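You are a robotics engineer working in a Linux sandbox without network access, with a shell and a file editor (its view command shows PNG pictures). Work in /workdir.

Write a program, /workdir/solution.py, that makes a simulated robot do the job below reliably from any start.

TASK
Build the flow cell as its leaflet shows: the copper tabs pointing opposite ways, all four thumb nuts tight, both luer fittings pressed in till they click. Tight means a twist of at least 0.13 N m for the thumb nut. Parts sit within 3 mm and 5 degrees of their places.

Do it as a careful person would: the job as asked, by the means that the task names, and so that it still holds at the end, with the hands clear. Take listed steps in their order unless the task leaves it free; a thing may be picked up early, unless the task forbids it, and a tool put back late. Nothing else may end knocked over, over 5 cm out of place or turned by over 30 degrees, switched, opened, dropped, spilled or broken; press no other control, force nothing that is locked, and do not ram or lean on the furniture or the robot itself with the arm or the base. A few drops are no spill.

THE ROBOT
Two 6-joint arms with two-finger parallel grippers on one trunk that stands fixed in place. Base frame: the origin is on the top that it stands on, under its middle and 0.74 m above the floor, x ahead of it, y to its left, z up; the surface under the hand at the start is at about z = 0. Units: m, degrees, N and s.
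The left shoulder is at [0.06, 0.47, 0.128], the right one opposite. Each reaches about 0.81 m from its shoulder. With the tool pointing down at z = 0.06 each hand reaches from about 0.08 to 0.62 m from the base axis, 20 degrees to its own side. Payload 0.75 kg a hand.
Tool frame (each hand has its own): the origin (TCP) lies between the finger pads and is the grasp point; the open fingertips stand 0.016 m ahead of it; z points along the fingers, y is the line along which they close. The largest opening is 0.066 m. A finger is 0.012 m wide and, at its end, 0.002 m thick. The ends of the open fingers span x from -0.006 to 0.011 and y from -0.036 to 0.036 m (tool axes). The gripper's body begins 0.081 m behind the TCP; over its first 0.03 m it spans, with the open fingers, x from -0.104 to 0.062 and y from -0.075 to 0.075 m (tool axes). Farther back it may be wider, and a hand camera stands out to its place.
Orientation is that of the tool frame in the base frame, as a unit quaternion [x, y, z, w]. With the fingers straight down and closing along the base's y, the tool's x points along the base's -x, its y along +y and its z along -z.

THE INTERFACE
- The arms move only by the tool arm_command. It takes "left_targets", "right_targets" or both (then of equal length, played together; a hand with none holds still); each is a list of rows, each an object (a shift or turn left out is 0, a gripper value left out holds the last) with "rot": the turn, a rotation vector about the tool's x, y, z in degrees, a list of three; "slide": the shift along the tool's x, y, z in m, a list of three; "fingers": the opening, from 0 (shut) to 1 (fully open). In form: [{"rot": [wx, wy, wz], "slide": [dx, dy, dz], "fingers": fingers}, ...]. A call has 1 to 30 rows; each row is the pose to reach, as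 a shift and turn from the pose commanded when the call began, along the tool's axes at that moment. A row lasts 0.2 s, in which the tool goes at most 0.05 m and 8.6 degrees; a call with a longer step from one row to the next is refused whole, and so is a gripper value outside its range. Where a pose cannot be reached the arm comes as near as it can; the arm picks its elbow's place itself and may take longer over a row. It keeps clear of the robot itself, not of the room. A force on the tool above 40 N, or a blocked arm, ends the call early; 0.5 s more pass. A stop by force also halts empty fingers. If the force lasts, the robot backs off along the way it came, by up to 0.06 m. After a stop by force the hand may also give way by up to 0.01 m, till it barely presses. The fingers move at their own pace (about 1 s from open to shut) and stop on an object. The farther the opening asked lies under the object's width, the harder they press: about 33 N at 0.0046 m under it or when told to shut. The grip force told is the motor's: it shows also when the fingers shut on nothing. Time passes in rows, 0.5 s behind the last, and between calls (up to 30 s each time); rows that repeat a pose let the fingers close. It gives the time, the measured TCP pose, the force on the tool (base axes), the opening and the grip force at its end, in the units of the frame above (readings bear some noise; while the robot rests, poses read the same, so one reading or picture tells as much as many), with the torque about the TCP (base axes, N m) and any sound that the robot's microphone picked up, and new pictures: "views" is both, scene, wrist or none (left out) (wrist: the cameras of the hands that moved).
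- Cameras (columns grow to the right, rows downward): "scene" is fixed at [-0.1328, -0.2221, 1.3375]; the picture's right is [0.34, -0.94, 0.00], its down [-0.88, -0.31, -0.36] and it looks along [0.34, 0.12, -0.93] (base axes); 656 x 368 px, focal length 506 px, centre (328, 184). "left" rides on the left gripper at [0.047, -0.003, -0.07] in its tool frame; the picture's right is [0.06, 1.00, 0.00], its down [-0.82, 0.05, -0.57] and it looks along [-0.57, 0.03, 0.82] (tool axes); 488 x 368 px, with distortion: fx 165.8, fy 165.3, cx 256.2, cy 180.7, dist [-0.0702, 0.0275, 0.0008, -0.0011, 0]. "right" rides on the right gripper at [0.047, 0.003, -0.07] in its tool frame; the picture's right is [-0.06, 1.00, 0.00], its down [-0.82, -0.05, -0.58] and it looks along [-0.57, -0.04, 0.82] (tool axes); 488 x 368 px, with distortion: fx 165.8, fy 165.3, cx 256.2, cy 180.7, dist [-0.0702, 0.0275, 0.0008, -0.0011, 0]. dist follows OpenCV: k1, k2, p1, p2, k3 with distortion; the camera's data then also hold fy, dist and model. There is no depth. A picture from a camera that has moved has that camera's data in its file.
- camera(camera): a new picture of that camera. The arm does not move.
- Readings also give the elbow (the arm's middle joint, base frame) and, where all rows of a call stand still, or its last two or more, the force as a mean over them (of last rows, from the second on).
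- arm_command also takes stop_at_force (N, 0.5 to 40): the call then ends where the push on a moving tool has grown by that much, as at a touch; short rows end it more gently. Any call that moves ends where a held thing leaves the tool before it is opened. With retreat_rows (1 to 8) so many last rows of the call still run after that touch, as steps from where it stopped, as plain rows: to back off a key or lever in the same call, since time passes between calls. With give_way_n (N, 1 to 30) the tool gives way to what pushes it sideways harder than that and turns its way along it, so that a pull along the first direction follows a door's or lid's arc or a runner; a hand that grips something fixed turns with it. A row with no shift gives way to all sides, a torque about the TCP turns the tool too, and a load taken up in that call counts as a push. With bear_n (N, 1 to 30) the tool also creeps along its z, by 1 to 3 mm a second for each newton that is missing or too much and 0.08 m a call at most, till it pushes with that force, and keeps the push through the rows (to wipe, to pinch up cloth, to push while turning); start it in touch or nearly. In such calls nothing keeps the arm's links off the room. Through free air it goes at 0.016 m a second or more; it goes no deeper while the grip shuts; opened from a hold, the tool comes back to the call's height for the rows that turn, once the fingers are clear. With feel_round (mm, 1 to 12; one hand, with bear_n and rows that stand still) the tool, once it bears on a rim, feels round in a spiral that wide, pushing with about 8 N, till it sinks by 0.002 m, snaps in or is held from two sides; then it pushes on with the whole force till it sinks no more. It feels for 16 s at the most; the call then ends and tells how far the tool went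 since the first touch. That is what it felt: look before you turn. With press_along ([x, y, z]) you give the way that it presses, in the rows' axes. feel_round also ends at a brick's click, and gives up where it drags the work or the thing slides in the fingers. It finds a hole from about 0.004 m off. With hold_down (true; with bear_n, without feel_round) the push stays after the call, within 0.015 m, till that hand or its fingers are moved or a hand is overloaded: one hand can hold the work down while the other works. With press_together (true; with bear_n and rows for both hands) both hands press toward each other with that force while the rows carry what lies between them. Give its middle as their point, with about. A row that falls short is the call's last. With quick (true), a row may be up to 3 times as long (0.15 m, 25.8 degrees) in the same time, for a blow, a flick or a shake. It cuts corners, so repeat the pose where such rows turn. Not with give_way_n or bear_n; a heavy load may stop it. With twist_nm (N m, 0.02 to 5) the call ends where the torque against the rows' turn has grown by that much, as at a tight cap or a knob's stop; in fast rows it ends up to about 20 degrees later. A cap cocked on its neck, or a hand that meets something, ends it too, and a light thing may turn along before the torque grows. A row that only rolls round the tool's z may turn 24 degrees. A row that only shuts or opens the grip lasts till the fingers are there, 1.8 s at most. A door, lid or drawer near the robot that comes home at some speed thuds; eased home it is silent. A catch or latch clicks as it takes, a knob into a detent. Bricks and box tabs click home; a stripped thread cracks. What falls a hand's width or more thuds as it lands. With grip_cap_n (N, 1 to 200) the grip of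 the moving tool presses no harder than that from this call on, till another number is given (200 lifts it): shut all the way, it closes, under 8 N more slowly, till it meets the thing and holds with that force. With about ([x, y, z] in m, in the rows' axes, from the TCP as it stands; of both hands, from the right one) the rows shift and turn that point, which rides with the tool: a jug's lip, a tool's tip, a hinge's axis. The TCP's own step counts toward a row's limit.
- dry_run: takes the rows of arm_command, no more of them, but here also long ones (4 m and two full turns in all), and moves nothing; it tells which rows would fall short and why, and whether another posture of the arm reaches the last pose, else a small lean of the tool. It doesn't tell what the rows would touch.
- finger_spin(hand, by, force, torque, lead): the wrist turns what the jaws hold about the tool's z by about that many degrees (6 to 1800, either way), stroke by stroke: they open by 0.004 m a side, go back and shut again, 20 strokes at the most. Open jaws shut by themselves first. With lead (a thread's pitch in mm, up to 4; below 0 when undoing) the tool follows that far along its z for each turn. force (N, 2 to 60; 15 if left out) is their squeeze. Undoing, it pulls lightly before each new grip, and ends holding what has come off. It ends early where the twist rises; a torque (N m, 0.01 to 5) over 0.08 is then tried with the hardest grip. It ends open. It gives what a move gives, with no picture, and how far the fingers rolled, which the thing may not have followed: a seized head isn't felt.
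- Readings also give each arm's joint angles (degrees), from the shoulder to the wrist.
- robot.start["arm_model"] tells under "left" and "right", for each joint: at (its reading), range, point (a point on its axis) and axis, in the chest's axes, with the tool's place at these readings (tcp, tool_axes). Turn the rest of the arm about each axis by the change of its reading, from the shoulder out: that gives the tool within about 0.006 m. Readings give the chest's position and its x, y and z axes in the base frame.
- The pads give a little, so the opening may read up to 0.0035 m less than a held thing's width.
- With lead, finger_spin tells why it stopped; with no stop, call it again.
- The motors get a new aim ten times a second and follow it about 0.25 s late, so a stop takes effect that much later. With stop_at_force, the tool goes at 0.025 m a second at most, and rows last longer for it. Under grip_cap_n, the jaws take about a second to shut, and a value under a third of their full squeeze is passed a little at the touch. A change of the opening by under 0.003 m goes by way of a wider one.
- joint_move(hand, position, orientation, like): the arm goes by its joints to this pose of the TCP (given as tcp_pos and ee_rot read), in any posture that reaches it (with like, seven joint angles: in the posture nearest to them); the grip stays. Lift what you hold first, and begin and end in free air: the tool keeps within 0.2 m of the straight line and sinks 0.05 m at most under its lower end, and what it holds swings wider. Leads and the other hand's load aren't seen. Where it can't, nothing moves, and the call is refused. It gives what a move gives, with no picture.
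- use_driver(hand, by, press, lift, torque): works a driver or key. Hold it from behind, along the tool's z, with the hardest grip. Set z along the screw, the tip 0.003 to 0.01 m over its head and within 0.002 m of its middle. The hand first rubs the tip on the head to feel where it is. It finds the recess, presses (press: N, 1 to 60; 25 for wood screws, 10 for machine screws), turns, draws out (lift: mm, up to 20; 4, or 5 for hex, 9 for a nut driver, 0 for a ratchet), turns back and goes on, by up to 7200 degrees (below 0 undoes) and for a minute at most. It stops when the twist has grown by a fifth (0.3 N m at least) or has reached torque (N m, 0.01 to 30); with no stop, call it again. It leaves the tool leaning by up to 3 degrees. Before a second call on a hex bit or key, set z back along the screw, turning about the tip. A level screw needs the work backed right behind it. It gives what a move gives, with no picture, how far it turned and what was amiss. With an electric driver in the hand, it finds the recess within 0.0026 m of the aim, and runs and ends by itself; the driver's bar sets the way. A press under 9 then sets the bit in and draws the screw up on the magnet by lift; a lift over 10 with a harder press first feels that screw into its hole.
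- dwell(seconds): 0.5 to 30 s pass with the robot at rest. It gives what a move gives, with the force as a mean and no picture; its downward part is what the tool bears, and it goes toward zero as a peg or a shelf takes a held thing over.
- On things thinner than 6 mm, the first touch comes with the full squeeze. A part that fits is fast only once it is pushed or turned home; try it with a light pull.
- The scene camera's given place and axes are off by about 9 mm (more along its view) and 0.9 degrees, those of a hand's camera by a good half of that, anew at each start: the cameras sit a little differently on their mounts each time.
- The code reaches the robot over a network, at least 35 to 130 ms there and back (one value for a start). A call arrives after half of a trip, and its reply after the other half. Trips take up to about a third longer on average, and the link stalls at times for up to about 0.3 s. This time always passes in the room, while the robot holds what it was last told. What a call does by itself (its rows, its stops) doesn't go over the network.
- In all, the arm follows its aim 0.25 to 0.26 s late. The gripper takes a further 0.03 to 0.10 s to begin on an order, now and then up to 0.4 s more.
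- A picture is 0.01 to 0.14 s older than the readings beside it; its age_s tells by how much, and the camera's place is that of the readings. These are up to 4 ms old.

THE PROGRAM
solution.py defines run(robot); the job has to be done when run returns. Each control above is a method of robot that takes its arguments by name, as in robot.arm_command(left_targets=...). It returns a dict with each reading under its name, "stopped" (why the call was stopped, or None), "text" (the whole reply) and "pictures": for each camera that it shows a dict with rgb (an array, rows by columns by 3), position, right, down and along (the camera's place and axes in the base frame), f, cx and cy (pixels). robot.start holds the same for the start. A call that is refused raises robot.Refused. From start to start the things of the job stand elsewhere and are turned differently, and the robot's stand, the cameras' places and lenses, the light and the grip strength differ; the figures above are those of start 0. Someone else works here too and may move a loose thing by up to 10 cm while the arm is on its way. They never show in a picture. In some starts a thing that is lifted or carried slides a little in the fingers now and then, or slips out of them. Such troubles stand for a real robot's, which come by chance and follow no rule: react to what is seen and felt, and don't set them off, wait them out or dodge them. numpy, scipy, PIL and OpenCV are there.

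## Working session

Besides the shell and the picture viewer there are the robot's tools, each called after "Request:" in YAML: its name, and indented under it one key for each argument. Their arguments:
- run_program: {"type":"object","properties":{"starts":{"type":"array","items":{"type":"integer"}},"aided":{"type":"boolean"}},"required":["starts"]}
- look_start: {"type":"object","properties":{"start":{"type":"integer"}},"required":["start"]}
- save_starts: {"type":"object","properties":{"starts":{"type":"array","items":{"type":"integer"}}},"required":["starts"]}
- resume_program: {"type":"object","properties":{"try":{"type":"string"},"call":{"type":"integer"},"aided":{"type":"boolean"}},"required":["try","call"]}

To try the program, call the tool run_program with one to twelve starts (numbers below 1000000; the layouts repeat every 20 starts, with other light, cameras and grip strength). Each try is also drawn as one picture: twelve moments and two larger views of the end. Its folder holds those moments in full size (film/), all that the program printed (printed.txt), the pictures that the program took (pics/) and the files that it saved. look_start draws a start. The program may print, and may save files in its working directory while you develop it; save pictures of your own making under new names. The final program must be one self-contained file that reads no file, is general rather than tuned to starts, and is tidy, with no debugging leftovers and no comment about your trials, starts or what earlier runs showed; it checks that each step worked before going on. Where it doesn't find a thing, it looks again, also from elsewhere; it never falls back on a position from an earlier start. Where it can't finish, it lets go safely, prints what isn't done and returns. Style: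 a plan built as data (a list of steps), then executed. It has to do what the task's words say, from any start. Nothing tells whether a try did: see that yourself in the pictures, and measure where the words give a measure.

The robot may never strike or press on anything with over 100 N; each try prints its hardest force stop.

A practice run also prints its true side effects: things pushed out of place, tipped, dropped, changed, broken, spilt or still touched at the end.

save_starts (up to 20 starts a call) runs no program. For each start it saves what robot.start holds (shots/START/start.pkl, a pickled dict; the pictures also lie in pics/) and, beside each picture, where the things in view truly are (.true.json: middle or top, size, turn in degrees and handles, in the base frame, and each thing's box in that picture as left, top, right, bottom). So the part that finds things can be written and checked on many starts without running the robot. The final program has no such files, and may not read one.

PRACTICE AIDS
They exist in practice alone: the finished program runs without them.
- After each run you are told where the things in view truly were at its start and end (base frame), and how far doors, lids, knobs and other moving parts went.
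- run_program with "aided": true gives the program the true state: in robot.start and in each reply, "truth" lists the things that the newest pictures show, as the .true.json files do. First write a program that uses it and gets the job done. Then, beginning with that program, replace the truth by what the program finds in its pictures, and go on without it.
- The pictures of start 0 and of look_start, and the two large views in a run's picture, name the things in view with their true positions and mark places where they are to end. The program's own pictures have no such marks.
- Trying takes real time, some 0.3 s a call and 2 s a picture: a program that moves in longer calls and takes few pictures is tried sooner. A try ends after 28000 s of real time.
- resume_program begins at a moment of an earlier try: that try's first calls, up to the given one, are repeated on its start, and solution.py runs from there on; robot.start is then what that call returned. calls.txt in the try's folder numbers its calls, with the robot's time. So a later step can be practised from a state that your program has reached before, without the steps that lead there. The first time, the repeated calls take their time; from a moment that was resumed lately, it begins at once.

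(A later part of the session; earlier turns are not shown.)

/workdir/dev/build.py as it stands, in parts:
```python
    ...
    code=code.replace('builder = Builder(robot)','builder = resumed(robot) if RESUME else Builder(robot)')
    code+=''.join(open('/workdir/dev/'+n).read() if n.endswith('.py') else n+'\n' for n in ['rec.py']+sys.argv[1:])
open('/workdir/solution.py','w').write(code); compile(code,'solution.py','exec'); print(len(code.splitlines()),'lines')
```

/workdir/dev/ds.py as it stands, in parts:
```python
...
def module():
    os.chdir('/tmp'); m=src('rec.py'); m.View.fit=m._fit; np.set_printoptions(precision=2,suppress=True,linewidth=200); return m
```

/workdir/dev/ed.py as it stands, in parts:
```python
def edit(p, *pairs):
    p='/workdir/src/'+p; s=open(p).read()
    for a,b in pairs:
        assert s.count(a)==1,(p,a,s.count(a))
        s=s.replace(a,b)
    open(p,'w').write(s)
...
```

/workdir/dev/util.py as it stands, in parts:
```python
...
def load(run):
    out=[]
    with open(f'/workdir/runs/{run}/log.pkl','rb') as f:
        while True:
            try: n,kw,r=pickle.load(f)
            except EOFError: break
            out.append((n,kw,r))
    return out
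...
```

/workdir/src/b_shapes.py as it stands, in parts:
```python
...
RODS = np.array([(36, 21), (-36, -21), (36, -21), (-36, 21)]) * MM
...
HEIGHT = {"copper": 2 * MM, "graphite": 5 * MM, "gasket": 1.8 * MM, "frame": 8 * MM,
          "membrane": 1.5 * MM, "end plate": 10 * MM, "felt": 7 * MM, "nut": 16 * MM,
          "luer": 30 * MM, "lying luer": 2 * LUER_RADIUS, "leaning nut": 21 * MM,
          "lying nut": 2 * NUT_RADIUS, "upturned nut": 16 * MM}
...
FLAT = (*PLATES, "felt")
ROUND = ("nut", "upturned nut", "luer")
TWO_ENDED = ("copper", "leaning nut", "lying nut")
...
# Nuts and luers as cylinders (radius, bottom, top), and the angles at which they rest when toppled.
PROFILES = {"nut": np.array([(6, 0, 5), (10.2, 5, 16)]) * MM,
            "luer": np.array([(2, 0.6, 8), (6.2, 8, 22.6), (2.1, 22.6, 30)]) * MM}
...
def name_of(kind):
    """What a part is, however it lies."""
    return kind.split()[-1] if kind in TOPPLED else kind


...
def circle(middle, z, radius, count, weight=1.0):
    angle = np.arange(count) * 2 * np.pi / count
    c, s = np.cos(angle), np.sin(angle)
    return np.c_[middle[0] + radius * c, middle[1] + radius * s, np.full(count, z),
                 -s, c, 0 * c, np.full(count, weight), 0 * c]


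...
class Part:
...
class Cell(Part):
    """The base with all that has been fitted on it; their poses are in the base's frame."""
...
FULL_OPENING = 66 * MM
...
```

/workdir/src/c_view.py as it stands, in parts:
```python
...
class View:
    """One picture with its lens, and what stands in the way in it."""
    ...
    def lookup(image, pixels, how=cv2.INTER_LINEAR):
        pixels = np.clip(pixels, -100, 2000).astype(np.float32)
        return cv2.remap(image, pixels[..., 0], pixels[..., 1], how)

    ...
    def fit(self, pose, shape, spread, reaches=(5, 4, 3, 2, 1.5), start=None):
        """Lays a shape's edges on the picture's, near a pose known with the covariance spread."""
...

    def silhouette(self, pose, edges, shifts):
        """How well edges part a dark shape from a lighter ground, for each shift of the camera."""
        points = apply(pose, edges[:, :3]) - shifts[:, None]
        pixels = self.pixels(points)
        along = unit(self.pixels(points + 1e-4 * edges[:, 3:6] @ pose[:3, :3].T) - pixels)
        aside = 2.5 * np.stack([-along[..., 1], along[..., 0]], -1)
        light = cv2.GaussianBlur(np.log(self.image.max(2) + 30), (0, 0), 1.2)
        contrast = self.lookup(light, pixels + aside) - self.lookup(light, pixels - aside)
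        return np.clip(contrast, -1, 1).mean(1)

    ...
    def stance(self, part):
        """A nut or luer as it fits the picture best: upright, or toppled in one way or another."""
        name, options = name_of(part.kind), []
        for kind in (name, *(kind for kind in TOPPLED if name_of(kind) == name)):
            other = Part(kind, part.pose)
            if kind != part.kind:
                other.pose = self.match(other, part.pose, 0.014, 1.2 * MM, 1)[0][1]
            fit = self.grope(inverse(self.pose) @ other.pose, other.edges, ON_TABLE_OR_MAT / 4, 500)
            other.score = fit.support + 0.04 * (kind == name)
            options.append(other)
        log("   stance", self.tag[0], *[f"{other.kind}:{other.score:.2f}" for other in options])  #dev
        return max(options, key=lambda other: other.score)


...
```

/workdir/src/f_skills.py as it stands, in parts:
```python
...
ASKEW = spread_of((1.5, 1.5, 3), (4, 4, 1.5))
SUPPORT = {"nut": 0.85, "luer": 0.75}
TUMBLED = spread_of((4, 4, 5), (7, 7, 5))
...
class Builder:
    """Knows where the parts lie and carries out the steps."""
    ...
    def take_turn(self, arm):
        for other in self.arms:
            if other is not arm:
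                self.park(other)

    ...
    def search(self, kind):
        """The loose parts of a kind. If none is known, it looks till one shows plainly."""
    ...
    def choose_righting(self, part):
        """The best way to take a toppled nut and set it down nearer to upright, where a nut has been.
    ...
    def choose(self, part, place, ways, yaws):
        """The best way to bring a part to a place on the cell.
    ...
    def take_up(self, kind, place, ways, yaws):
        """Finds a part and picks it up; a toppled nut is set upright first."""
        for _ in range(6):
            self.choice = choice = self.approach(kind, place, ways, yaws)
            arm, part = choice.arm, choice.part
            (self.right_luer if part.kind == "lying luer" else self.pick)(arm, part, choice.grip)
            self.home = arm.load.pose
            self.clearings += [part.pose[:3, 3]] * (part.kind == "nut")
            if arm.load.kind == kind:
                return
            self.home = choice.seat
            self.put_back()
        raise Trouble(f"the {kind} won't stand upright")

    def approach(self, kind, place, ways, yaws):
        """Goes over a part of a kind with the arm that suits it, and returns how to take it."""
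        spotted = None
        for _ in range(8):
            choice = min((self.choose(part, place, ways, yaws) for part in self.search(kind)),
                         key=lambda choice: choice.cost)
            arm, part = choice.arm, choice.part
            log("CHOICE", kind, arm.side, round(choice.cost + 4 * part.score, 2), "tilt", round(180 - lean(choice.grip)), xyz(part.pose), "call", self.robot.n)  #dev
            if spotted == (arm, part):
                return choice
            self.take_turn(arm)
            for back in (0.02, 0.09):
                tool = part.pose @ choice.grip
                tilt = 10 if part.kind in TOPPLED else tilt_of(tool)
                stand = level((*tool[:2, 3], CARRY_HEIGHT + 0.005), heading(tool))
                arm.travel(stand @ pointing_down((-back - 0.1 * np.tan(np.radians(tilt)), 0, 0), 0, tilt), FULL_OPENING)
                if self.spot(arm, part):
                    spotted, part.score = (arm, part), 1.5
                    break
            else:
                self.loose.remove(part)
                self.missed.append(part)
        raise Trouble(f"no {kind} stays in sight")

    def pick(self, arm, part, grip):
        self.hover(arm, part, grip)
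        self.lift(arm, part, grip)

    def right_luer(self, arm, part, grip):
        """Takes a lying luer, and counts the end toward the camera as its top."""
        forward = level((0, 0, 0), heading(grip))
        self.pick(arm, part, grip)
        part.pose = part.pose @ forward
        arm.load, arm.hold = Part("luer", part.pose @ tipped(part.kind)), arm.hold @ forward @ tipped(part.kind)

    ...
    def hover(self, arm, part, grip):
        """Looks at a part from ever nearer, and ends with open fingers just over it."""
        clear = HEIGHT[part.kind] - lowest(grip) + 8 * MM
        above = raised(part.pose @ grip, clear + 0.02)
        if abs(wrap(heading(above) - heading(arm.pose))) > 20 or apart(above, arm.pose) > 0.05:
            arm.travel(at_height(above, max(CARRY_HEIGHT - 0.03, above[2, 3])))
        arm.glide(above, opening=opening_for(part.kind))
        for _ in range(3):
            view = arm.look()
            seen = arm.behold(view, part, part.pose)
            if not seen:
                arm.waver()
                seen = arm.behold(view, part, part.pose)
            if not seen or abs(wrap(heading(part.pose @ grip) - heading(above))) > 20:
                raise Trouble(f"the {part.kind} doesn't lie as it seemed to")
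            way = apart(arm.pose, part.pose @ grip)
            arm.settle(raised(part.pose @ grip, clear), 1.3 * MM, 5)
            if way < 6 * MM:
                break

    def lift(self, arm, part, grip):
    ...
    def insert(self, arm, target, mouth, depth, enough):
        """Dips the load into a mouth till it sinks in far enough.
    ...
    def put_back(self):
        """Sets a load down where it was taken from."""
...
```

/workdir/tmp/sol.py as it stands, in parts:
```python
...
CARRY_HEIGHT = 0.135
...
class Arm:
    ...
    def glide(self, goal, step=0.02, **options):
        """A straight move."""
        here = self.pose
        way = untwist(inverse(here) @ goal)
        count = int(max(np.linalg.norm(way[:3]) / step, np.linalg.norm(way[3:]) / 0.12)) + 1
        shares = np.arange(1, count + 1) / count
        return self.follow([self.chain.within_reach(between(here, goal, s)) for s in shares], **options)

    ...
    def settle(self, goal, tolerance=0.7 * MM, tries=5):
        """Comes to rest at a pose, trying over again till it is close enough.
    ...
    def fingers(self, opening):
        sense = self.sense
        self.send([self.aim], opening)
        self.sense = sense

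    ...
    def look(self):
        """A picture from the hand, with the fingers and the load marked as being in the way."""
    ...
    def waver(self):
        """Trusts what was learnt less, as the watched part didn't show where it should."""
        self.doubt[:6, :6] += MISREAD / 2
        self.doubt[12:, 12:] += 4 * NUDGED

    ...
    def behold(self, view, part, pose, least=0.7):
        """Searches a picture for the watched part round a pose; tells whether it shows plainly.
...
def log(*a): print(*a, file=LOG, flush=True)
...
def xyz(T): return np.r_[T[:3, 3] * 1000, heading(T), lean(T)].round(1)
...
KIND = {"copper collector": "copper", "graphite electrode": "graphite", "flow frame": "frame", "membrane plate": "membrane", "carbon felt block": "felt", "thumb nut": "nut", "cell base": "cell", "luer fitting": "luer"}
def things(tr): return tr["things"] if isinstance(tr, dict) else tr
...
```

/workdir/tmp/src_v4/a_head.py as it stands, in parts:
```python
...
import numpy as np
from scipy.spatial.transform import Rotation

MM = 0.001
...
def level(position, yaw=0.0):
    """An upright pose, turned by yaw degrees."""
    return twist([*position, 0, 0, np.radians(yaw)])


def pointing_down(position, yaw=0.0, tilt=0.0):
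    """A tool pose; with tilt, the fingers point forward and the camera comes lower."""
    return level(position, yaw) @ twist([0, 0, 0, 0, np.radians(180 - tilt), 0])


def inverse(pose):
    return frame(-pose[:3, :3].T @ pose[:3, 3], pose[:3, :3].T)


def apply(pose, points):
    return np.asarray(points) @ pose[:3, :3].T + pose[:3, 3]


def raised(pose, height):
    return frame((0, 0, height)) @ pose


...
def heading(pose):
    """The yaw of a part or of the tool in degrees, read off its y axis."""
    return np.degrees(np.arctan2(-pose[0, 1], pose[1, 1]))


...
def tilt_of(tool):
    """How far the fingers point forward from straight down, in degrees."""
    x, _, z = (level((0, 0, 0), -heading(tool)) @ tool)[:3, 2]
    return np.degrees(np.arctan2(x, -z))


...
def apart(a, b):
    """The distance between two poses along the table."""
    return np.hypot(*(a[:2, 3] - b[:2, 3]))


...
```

```bash
cd /workdir/dev && cat > /tmp/e4.py <<'E'
import sys; sys.path.insert(0,'/workdir/dev')
from ed import *
edit('a_head.py',("from scipy.spatial","from scipy.signal import detrend\nfrom scipy.spatial"))
edit('b_shapes.py',('''ROUND = ("nut", "upturned nut", "luer")''','''STANDING_NUTS = ("nut", "upturned nut")
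ROUND = (*STANDING_NUTS, "luer")'''),('(6, 0, 5), (10.2, 5, 16)','(6.2, 0, 5), (10.2, 5, 16)'))
edit('c_view.py',('''    def silhouette(self''','''    def way_up(self, pose):
        """Which kind a standing nut is: the top of an upturned one is ringed by its boss."""
        rays = circle((0, 0), 0, MM, 24)[:, None, :3] * np.linspace(4.2, 8.4, 9)[:, None]
        pixels = self.pixels(apply(pose, rays + (0, 0, HEIGHT["nut"])))
        light = np.log(self.lookup(self.image, pixels, cv2.INTER_CUBIC).mean(2) + 20)
        log("   ring", self.tag[0], round(np.percentile(np.ptp(detrend(light), axis=1), 70), 3), round(np.linalg.norm(pose[:3, 3]), 3))  #dev
        return "upturned nut" if np.percentile(np.ptp(detrend(light), axis=1), 70) > 0.115 else "nut"

    def silhouette(self'''),
('''            other.score = fit.support + 0.04 * (kind == name)
            options.append(other)
        log("   stance", self.tag[0], *[f"{other.kind}:{other.score:.2f}" for other in options])  #dev
        return max(options, key=lambda other: other.score)
''','''            options.append((fit.support + 0.04 * (kind == name), other, fit.pose))
        log("   stance", self.tag[0], *[f"{other.kind}:{score:.2f}" for score, other, _ in options])  #dev
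        _, best, pose = max(options, key=lambda option: option[0])
        return Part(self.way_up(pose), best.pose) if best.kind in STANDING_NUTS else best
'''))
edit('f_skills.py',
('SUPPORT = {"nut": 0.85, "luer": 0.75}','SUPPORT = {"nut": 0.8, "luer": 0.75, "leaning nut": 0.65, "lying nut": 0.65, "upturned nut": 0.6}'),
('''            self.choice = choice = self.approach(kind, place, ways, yaws)
            arm, part = choice.arm, choice.part
            (self.right_luer if part.kind == "lying luer" else self.pick)(arm, part, choice.grip)
''','''            self.choice = choice = self.approach(kind, place, ways, yaws)
            arm, part = choice.arm, choice.part
            (self.right_luer if part.kind == "lying luer" else self.lift)(arm, part, choice.grip)
'''),
('''        """Goes over a part of a kind with the arm that suits it, and returns how to take it."""''','''        """Brings the open fingers of the arm that suits it over a part of a kind; returns how to take it."""'''),
('''            if spotted == (arm, part):
                return choice
            self.take_turn(arm)
''','''            if spotted == (arm, part):
                if self.hover(arm, part, choice.grip):
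                    return choice
                continue
            self.take_turn(arm)
'''),
('''        self.pick(arm, part, grip)
        part.pose = part.pose @ forward''','''        self.lift(arm, part, grip)
        part.pose = part.pose @ forward'''),
('''        """Looks at a part from ever nearer, and ends with open fingers just over it."""''','''        """Looks at a part from ever nearer, and ends with open fingers just over it.

        Tells whether it got there, which it doesn't if a nut turns out to stand the other way up.
        """'''),
('''        for _ in range(3):
            view = arm.look()
            seen = arm.behold(view, part, part.pose)
            if not seen:
                arm.waver()
                seen = arm.behold(view, part, part.pose)
''','''        kind, least = part.kind, min(SUPPORT.get(part.kind, 1), 0.7)
        for _ in range(3):
            view = arm.look()
            seen = arm.behold(view, part, part.pose, least)
            if not seen:
                arm.waver()
                seen = arm.behold(view, part, part.pose, least)
'''),
('''            way = apart(arm.pose, part.pose @ grip)
            arm.settle(raised(part.pose @ grip, clear), 1.3 * MM, 5)
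            if way < 6 * MM:
                break
''','''            if kind in STANDING_NUTS:
                part.kind = view.way_up(inverse(view.pose) @ part.pose)
            if part.kind != kind:
                return False
            way = apart(arm.pose, part.pose @ grip)
            arm.settle(raised(part.pose @ grip, clear), 1.3 * MM, 5)
            if way < 6 * MM:
                break
        return True
'''))
E
python3 /tmp/e4.py && cat > drop.py <<'E'

# ---- deliberate drops
PLAN = PLAN[:3] + [("drop_test", i) for i in range(4)]
_recognise = View.recognise
OTHERS = []
def _rec(s, kind, *a):
    return [p for p in _recognise(s, kind, *a) if all(np.hypot(*(p.pose[:2, 3] - o)) > 0.025 for o in OTHERS)]
View.recognise = _rec
def nut_truth(b, arm, name):
    b.robot.camera(camera=arm.side)
    log("      NOW", [(np.round(np.array(t["centre"]) * 1000).astype(int).tolist(), t["yaw"], t["tilt"]) for t in things(b.robot.truth or []) if KIND.get(t["name"]) == name and all(np.hypot(*(np.array(t["centre"][:2]) - o)) > 0.025 for o in OTHERS)])
_put_back = Builder.put_back
def _pb(s):
    arms = [a for a in s.arms if a.load]; k = [name_of(a.load.kind) for a in arms]; _put_back(s)
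    for a, n in zip(arms, k): log("   PUT", xyz(s.home), "tool", xyz(a.pose), "tilt", round(tilt_of(a.pose))); nut_truth(s, a, n)
Builder.put_back = _pb
def drop_test(s, i, kind="nut"):
    if not OTHERS:
        parts = s.search(kind); ch = min((s.choose(p, (*RODS[0], 0.069), range(0, 360, 30), ()) for p in parts), key=lambda c: c.cost)
        OTHERS.extend(p.pose[:2, 3].copy() for p in parts if p is not ch.part); s.loose = [ch.part]; log("OTHERS", OTHERS)
    s.take_up(kind, (*RODS[i % 4], 0.069), range(0, 360, 30), ())
    arm = s.choice.arm; nut_truth(s, arm, kind)
    rng = np.random.default_rng(int(abs(s.cell.pose[0, 3]) * 1e7) + i)
    if i == 3:
        s.put_back(); return
    tilt, up = rng.uniform(25, 65), rng.choice([0.0, 0.03, 0.07])
    here = arm.pose; goal = pointing_down(here[:3, 3] + (0, 0, up + 0.01), heading(here), tilt)
    arm.glide(goal); arm.load = None; arm.fingers(FULL_OPENING); s.robot.dwell(seconds=1.5)
    log("   RELEASED", round(tilt), xyz(arm.pose)); arm.glide(pointing_down((*here[:2, 3], CARRY_HEIGHT), heading(here), 0)); nut_truth(s, arm, kind)
Builder.drop_test = drop_test
E
cd .. && python3 dev/build.py drop.py && cd dev && cat > t20.py <<'E'
from ds import *
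import time
m=module()
S=pickle.load(open('/workdir/shots/1/start.pkl','rb'))
class R: start=S
b=m.Builder(R()); b.cell=m.Cell('cell',m.level((.239,-.125,0),-89)); b.clearings=[np.array([.395,-.177,0]),np.array([.465,-.164,0])]
for k in ('upturned nut','lying nut','leaning nut'):
    for yaw in (0,90,180,270):
        t=time.time(); c=b.choose_righting(m.Part(k,m.level((.39,-.17,0),yaw)))
        T=c.part.pose@c.grip; U=c.seat@c.grip
        print(k,yaw,round(c.cost+4,2),c.arm.side,'take',m.xyz(T)[3],round(m.tilt_of(T)),'give',m.xyz(U)[:4],round(m.tilt_of(U)),round(time.time()-t,1))
E
python3 t20.py
```

```text
2030 lines
upturned nut 0 1.42 right take 90.0 38 give [ 459.3 -154.1   20.1  120. ] -36 1.8
upturned nut 90 1.42 right take 90.0 38 give [ 459.3 -154.1   20.1  120. ] -36 1.2
upturned nut 180 1.42 right take 90.0 38 give [ 459.3 -154.1   20.1  120. ] -36 1.3
upturned nut 270 1.42 right take 90.0 38 give [ 459.3 -154.1   20.1  120. ] -36 1.4
lying nut 0 2.21 right take -0.0 0 give [ 468.5 -164.    23.4   -0. ] 0 1.0
lying nut 90 1.2 right take 90.0 38 give [ 404.2 -182.3   20.3  -30. ] -36 1.0
lying nut 180 2.23 right take 180.0 38 give [ 404.2 -182.3   20.3  -30. ] -36 1.3
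lying nut 270 1.88 right take -90.0 38 give [ 404.2 -182.3   20.3  -30. ] -36 1.1
leaning nut 0 2.21 right take -0.0 0 give [ 468.5 -164.    24.    -0. ] 0 1.0
leaning nut 90 1.12 right take 90.0 38 give [ 400.  -174.1   22.2   30. ] -12 1.0
leaning nut 180 2.15 right take 180.0 38 give [ 400.  -174.1   22.2   30. ] -12 1.0
leaning nut 270 1.8 right take -90.0 38 give [ 400.  -174.1   22.2   30. ] -12 1.0
```

Request:
run_program:
  starts: [101,104,105,106,107,108]
  aided: true

```text
start 101: the program ran to its end; ended at 384 s after 209 calls; force stops 0; side effects: none; picture: runs/028_start101/film.png
truly, at the start (base frame, m): cell base middle [0.239, -0.125, 0.041], turned -89.0 degrees; copper collector middle [0.234, 0.219, 0.016], turned 70.0 degrees; graphite electrode middle [0.26, -0.275, 0.018], turned -90.0 degrees; gasket middle [0.273, 0.062, 0.016], turned -110.0 degrees; flow frame middle [0.188, 0.092, 0.019], turned -110.0 degrees; membrane plate middle [0.26, -0.4, 0.016], turned -90.0 degrees; flow frame middle [0.35, -0.275, 0.019], turned -90.0 degrees; gasket middle [0.4, 0.149, 0.016], turned -110.0 degrees; graphite electrode middle [0.357, 0.031, 0.018], turned -110.0 degrees; copper collector middle [0.35, -0.41, 0.016], turned -90.0 degrees; end plate middle [0.315, 0.18, 0.02], turned -110.0 degrees; carbon felt block middle [0.44, -0.275, 0.019], turned -90.0 degrees; thumb nut middle [0.395, -0.177, 0.008], turned 164.0 degrees; thumb nut middle [0.465, -0.164, 0.008], turned 155.0 degrees; thumb nut middle [0.319, -0.175, 0.008], turned 44.0 degrees; thumb nut middle [0.365, -0.112, 0.008], turned 125.0 degrees
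truly, at the end (base frame, m): cell base middle [0.239, -0.125, 0.041], turned -89.0 degrees; copper collector middle [0.234, 0.219, 0.016], turned 70.0 degrees; graphite electrode middle [0.26, -0.275, 0.018], turned -90.0 degrees; gasket middle [0.273, 0.062, 0.016], turned -110.0 degrees; flow frame middle [0.188, 0.092, 0.019], turned -110.0 degrees; membrane plate middle [0.26, -0.4, 0.016], turned -90.0 degrees; flow frame middle [0.35, -0.275, 0.019], turned -90.0 degrees; gasket middle [0.4, 0.149, 0.016], turned -110.0 degrees; graphite electrode middle [0.357, 0.031, 0.018], turned -110.0 degrees; copper collector middle [0.35, -0.41, 0.016], turned -90.0 degrees; end plate middle [0.315, 0.18, 0.02], turned -110.0 degrees; carbon felt block middle [0.44, -0.275, 0.019], turned -90.0 degrees; thumb nut middle [0.471, -0.162, 0.01], turned -115.0 degrees; thumb nut middle [0.415, -0.193, 0.008], turned -167.0 degrees; thumb nut middle [0.315, -0.175, 0.008], turned 55.0 degrees; thumb nut middle [0.365, -0.112, 0.008], turned 125.0 degrees
drop_test 2: the lying nut doesn't lie as it seemed to
The flow cell is built.

start 104: the program ran to its end; ended at 509 s after 258 calls; force stops 0; side effects: none; picture: runs/028_start104/film.png
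truly, at the start (base frame, m): cell base middle [0.302, -0.077, 0.041], turned -86.0 degrees; copper collector middle [0.218, 0.247, 0.016], turned 92.0 degrees; graphite electrode middle [0.274, -0.244, 0.018], turned -88.0 degrees; gasket middle [0.312, 0.115, 0.016], turned -88.0 degrees; flow frame middle [0.222, 0.112, 0.019], turned -88.0 degrees; membrane plate middle [0.278, -0.369, 0.016], turned -88.0 degrees; flow frame middle [0.364, -0.241, 0.019], turned -88.0 degrees; gasket middle [0.398, 0.242, 0.016], turned -88.0 degrees; graphite electrode middle [0.402, 0.117, 0.018], turned -88.0 degrees; copper collector middle [0.368, -0.376, 0.016], turned -88.0 degrees; end plate middle [0.308, 0.239, 0.02], turned -88.0 degrees; carbon felt block middle [0.454, -0.238, 0.019], turned -88.0 degrees; thumb nut middle [0.406, -0.066, 0.008], turned 94.0 degrees; thumb nut middle [0.207, -0.04, 0.008], turned -141.0 degrees; thumb nut middle [0.414, -0.016, 0.008], turned -180.0 degrees; thumb nut middle [0.189, -0.184, 0.008], turned 106.0 degrees
truly, at the end (base frame, m): cell base middle [0.302, -0.077, 0.041], turned -86.0 degrees; copper collector middle [0.218, 0.247, 0.016], turned 92.0 degrees; graphite electrode middle [0.274, -0.244, 0.018], turned -88.0 degrees; gasket middle [0.312, 0.115, 0.016], turned -88.0 degrees; flow frame middle [0.222, 0.112, 0.019], turned -88.0 degrees; membrane plate middle [0.278, -0.369, 0.016], turned -88.0 degrees; flow frame middle [0.364, -0.241, 0.019], turned -88.0 degrees; gasket middle [0.398, 0.242, 0.016], turned -88.0 degrees; graphite electrode middle [0.402, 0.117, 0.018], turned -88.0 degrees; copper collector middle [0.368, -0.376, 0.016], turned -88.0 degrees; end plate middle [0.308, 0.239,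 0.02], turned -88.0 degrees; carbon felt block middle [0.454, -0.238, 0.019], turned -88.0 degrees; thumb nut middle [0.406, -0.066, 0.008], turned 94.0 degrees; thumb nut middle [0.207, -0.04, 0.008], turned -141.0 degrees; thumb nut middle [0.414, -0.016, 0.008], turned -180.0 degrees; thumb nut middle [0.209, -0.287, 0.01], turned -153.0 degrees
drop_test 1: the upturned nut doesn't lie as it seemed to
The flow cell is built.

start 105: the program ran to its end; ended at 540 s after 269 calls; force stops 0; side effects: none; picture: runs/028_start105/film.png
truly, at the start (base frame, m): cell base middle [0.279, -0.025, 0.041], turned -17.0 degrees; copper collector middle [0.12, 0.242, 0.016], turned 117.0 degrees; graphite electrode middle [0.159, -0.212, 0.018], turned -92.0 degrees; gasket middle [0.261, 0.162, 0.016], turned -63.0 degrees; flow frame middle [0.181, 0.122, 0.019], turned -63.0 degrees; membrane plate middle [0.154, -0.337, 0.016], turned -92.0 degrees; flow frame middle [0.249, -0.216, 0.019], turned -92.0 degrees; gasket middle [0.285, 0.314, 0.016], turned -63.0 degrees; graphite electrode middle [0.342, 0.203, 0.018], turned -63.0 degrees; copper collector middle [0.244, -0.35, 0.016], turned -92.0 degrees; end plate middle [0.205, 0.274, 0.02], turned -63.0 degrees; carbon felt block middle [0.339, -0.219, 0.019], turned -92.0 degrees; thumb nut middle [0.142, -0.108, 0.008], turned -154.0 degrees; thumb nut middle [0.461, -0.032, 0.008], turned -124.0 degrees; thumb nut middle [0.419, -0.178, 0.008], turned 156.0 degrees; thumb nut middle [0.482, 0.248, 0.008], turned -40.0 degrees
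truly, at the end (base frame, m): cell base middle [0.279, -0.025, 0.041], turned -17.0 degrees; copper collector middle [0.12, 0.242, 0.016], turned 117.0 degrees; graphite electrode middle [0.159, -0.214, 0.018], turned -90.0 degrees; gasket middle [0.261, 0.162, 0.016], turned -63.0 degrees; flow frame middle [0.181, 0.122, 0.019], turned -63.0 degrees; membrane plate middle [0.154, -0.337, 0.016], turned -92.0 degrees; flow frame middle [0.249, -0.216, 0.019], turned -92.0 degrees; gasket middle [0.285, 0.314, 0.016], turned -63.0 degrees; graphite electrode middle [0.342, 0.203, 0.018], turned -63.0 degrees; copper collector middle [0.244, -0.35, 0.016], turned -92.0 degrees; end plate middle [0.205, 0.274, 0.02], turned -63.0 degrees; carbon felt block middle [0.339, -0.219, 0.019], turned -92.0 degrees; thumb nut middle [0.099, -0.124, 0.008], turned 107.0 degrees; thumb nut middle [0.461, -0.032, 0.008], turned -124.0 degrees; thumb nut middle [0.419, -0.178, 0.008], turned 156.0 degrees; thumb nut middle [0.482, 0.248, 0.008], turned -40.0 degrees
drop_test 2: no nut is to be seen
drop_test 2: the upturned nut doesn't lie as it seemed to
drop_test 2: no nut is to be seen
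drop_test 2: the upturned nut doesn't lie as it seemed to
drop_test 2: the leaning nut doesn't lie as it seemed to
drop_test 3: the nut doesn't lie as it seemed to
The flow cell is built.

start 106: the program ran to its end; ended at 1118 s after 581 calls; force stops 0; side effects: none; picture: runs/028_start106/film.png
truly, at the start (base frame, m): cell base middle [0.361, -0.033, 0.041], turned -66.0 degrees; copper collector middle [0.26, 0.25, 0.016], turned 90.0 degrees; graphite electrode middle [0.262, -0.228, 0.018], turned -84.0 degrees; gasket middle [0.35, 0.115, 0.016], turned -90.0 degrees; flow frame middle [0.26, 0.115, 0.019], turned -90.0 degrees; membrane plate middle [0.275, -0.352, 0.016], turned -84.0 degrees; flow frame middle [0.352, -0.218, 0.019], turned -84.0 degrees; gasket middle [0.44, 0.24, 0.016], turned -90.0 degrees; graphite electrode middle [0.44, 0.115, 0.018], turned -90.0 degrees; copper collector middle [0.366, -0.353, 0.016], turned -84.0 degrees; end plate middle [0.35, 0.24, 0.02], turned -90.0 degrees; carbon felt block middle [0.441, -0.209, 0.019], turned -84.0 degrees; thumb nut middle [0.569, 0.257, 0.008], turned 173.0 degrees; thumb nut middle [0.144, -0.028, 0.008], turned -142.0 degrees; thumb nut middle [0.231, -0.02, 0.008], turned 47.0 degrees; thumb nut middle [0.132, 0.04, 0.008], turned 98.0 degrees
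truly, at the end (base frame, m): cell base middle [0.361, -0.033, 0.041], turned -66.0 degrees; copper collector middle [0.26, 0.25, 0.016], turned 90.0 degrees; graphite electrode middle [0.262, -0.228, 0.018], turned -84.0 degrees; gasket middle [0.35, 0.115, 0.016], turned -90.0 degrees; flow frame middle [0.26, 0.115, 0.019], turned -90.0 degrees; membrane plate middle [0.275, -0.352, 0.016], turned -84.0 degrees; flow frame middle [0.352, -0.218, 0.019], turned -84.0 degrees; gasket middle [0.44, 0.24, 0.016], turned -90.0 degrees; graphite electrode middle [0.44, 0.115, 0.018], turned -90.0 degrees; copper collector middle [0.366, -0.353, 0.016], turned -84.0 degrees; end plate middle [0.35, 0.24, 0.02], turned -90.0 degrees; carbon felt block middle [0.441, -0.209, 0.019], turned -84.0 degrees; thumb nut middle [0.57, 0.255, 0.008], turned 173.0 degrees; thumb nut middle [0.157, -0.029, 0.01], turned -31.0 degrees; thumb nut middle [0.287, -0.01, 0.011], turned 134.0 degrees; thumb nut middle [0.132, 0.04, 0.008], turned 98.0 degrees
drop_test 2: no nut is to be seen
drop_test 3: the leaning nut doesn't lie as it seemed to
drop_test 3: the leaning nut doesn't lie as it seemed to
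drop_test 3: no nut stays in sight
The flow cell is built.

start 107: the program ran to its end; ended at 491 s after 250 calls; force stops 3, the hardest at 51 N; side effects: none; picture: runs/028_start107/film.png
truly, at the start (base frame, m): cell base middle [0.134, -0.111, 0.041], turned -73.0 degrees; copper collector middle [0.244, 0.178, 0.016], turned 94.0 degrees; graphite electrode middle [0.21, -0.319, 0.018], turned -73.0 degrees; gasket middle [0.342, 0.049, 0.016], turned -86.0 degrees; flow frame middle [0.252, 0.043, 0.019], turned -86.0 degrees; membrane plate middle [0.247, -0.439, 0.016], turned -73.0 degrees; flow frame middle [0.296, -0.293, 0.019], turned -73.0 degrees; gasket middle [0.424, 0.179, 0.016], turned -86.0 degrees; graphite electrode middle [0.432, 0.055, 0.018], turned -86.0 degrees; copper collector middle [0.336, -0.422, 0.016], turned -73.0 degrees; end plate middle [0.334, 0.174, 0.02], turned -86.0 degrees; carbon felt block middle [0.382, -0.266, 0.019], turned -73.0 degrees; thumb nut middle [0.402, -0.109, 0.008], turned 9.0 degrees; thumb nut middle [0.513, -0.419, 0.008], turned -60.0 degrees; thumb nut middle [0.348, -0.17, 0.008], turned 140.0 degrees; thumb nut middle [0.377, -0.068, 0.008], turned -80.0 degrees
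truly, at the end (base frame, m): cell base middle [0.134, -0.111, 0.041], turned -73.0 degrees; copper collector middle [0.244, 0.178, 0.016], turned 94.0 degrees; graphite electrode middle [0.21, -0.319, 0.018], turned -73.0 degrees; gasket middle [0.342, 0.049, 0.016], turned -86.0 degrees; flow frame middle [0.252, 0.043, 0.019], turned -86.0 degrees; membrane plate middle [0.247, -0.439, 0.016], turned -73.0 degrees; flow frame middle [0.296, -0.293, 0.019], turned -73.0 degrees; gasket middle [0.424, 0.179, 0.016], turned -86.0 degrees; graphite electrode middle [0.432, 0.055, 0.018], turned -86.0 degrees; copper collector middle [0.336, -0.422, 0.016], turned -73.0 degrees; end plate middle [0.334, 0.174, 0.02], turned -86.0 degrees; carbon felt block middle [0.382, -0.266, 0.019], turned -73.0 degrees; thumb nut middle [0.402, -0.109, 0.008], turned 9.0 degrees; thumb nut middle [0.542, -0.37, 0.011], turned -179.0 degrees; thumb nut middle [0.195, -0.106, 0.01], turned -17.0 degrees; thumb nut middle [0.377, -0.068, 0.008], turned -80.0 degrees
drop_test 2: the fingers didn't get hold of the upturned nut
drop_test 3: the fingers didn't get hold of the lying nut
drop_test 3: the fingers didn't get hold of the leaning nut
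drop_test 3: the fingers didn't get hold of the leaning nut
drop_test 3: the fingers didn't get hold of the leaning nut
drop_test 3: the leaning nut doesn't lie as it seemed to
drop_test 3: the nut doesn't lie as it seemed to
Not done: drop_test 3

start 108: the program ran to its end; ended at 588 s after 351 calls; force stops 0; side effects: none; picture: runs/028_start108/film.png
truly, at the start (base frame, m): cell base middle [0.264, -0.028, 0.041], turned -80.0 degrees; copper collector middle [0.276, 0.272, 0.016], turned 95.0 degrees; graphite electrode middle [0.28, -0.172, 0.018], turned -92.0 degrees; gasket middle [0.378, 0.146, 0.016], turned -85.0 degrees; flow frame middle [0.288, 0.138, 0.019], turned -85.0 degrees; membrane plate middle [0.276, -0.297, 0.016], turned -92.0 degrees; flow frame middle [0.37, -0.175, 0.019], turned -92.0 degrees; gasket middle [0.456, 0.279, 0.016], turned -85.0 degrees; graphite electrode middle [0.468, 0.154, 0.018], turned -85.0 degrees; copper collector middle [0.366, -0.31, 0.016], turned -92.0 degrees; end plate middle [0.367, 0.271, 0.02], turned -85.0 degrees; carbon felt block middle [0.46, -0.178, 0.019], turned -92.0 degrees; thumb nut middle [0.459, -0.016, 0.008], turned -62.0 degrees; thumb nut middle [0.124, 0.134, 0.008], turned 129.0 degrees; thumb nut middle [0.36, -0.062, 0.008], turned 17.0 degrees; thumb nut middle [0.43, -0.076, 0.008], turned 130.0 degrees
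truly, at the end (base frame, m): cell base middle [0.264, -0.028, 0.041], turned -80.0 degrees; copper collector middle [0.276, 0.272, 0.016], turned 95.0 degrees; graphite electrode middle [0.28, -0.172, 0.018], turned -92.0 degrees; gasket middle [0.378, 0.146, 0.016], turned -85.0 degrees; flow frame middle [0.288, 0.138, 0.019], turned -85.0 degrees; membrane plate middle [0.276, -0.297, 0.016], turned -92.0 degrees; flow frame middle [0.37, -0.175, 0.019], turned -92.0 degrees; gasket middle [0.456, 0.279, 0.016], turned -85.0 degrees; graphite electrode middle [0.468, 0.154, 0.018], turned -85.0 degrees; copper collector middle [0.366, -0.31, 0.016], turned -92.0 degrees; end plate middle [0.367, 0.271, 0.02], turned -85.0 degrees; carbon felt block middle [0.46, -0.178, 0.019], turned -92.0 degrees; thumb nut middle [0.459, -0.016, 0.008], turned -62.0 degrees; thumb nut middle [0.068, 0.11, 0.01], turned 110.0 degrees; thumb nut middle [0.36, -0.062, 0.008], turned 17.0 degrees; thumb nut middle [0.43, -0.076, 0.008], turned 130.0 degrees
drop_test 1: the nut doesn't lie as it seemed to
drop_test 2: the fingers didn't get hold of the lying nut
drop_test 2: no nut is to be seen
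drop_test 2: no nut is to be seen
drop_test 2: the lying nut doesn't lie as it seemed to
drop_test 2: the leaning nut doesn't lie as it seemed to
drop_test 2: the nut doesn't lie as it seemed to
Not done: drop_test 2, drop_test 3
```

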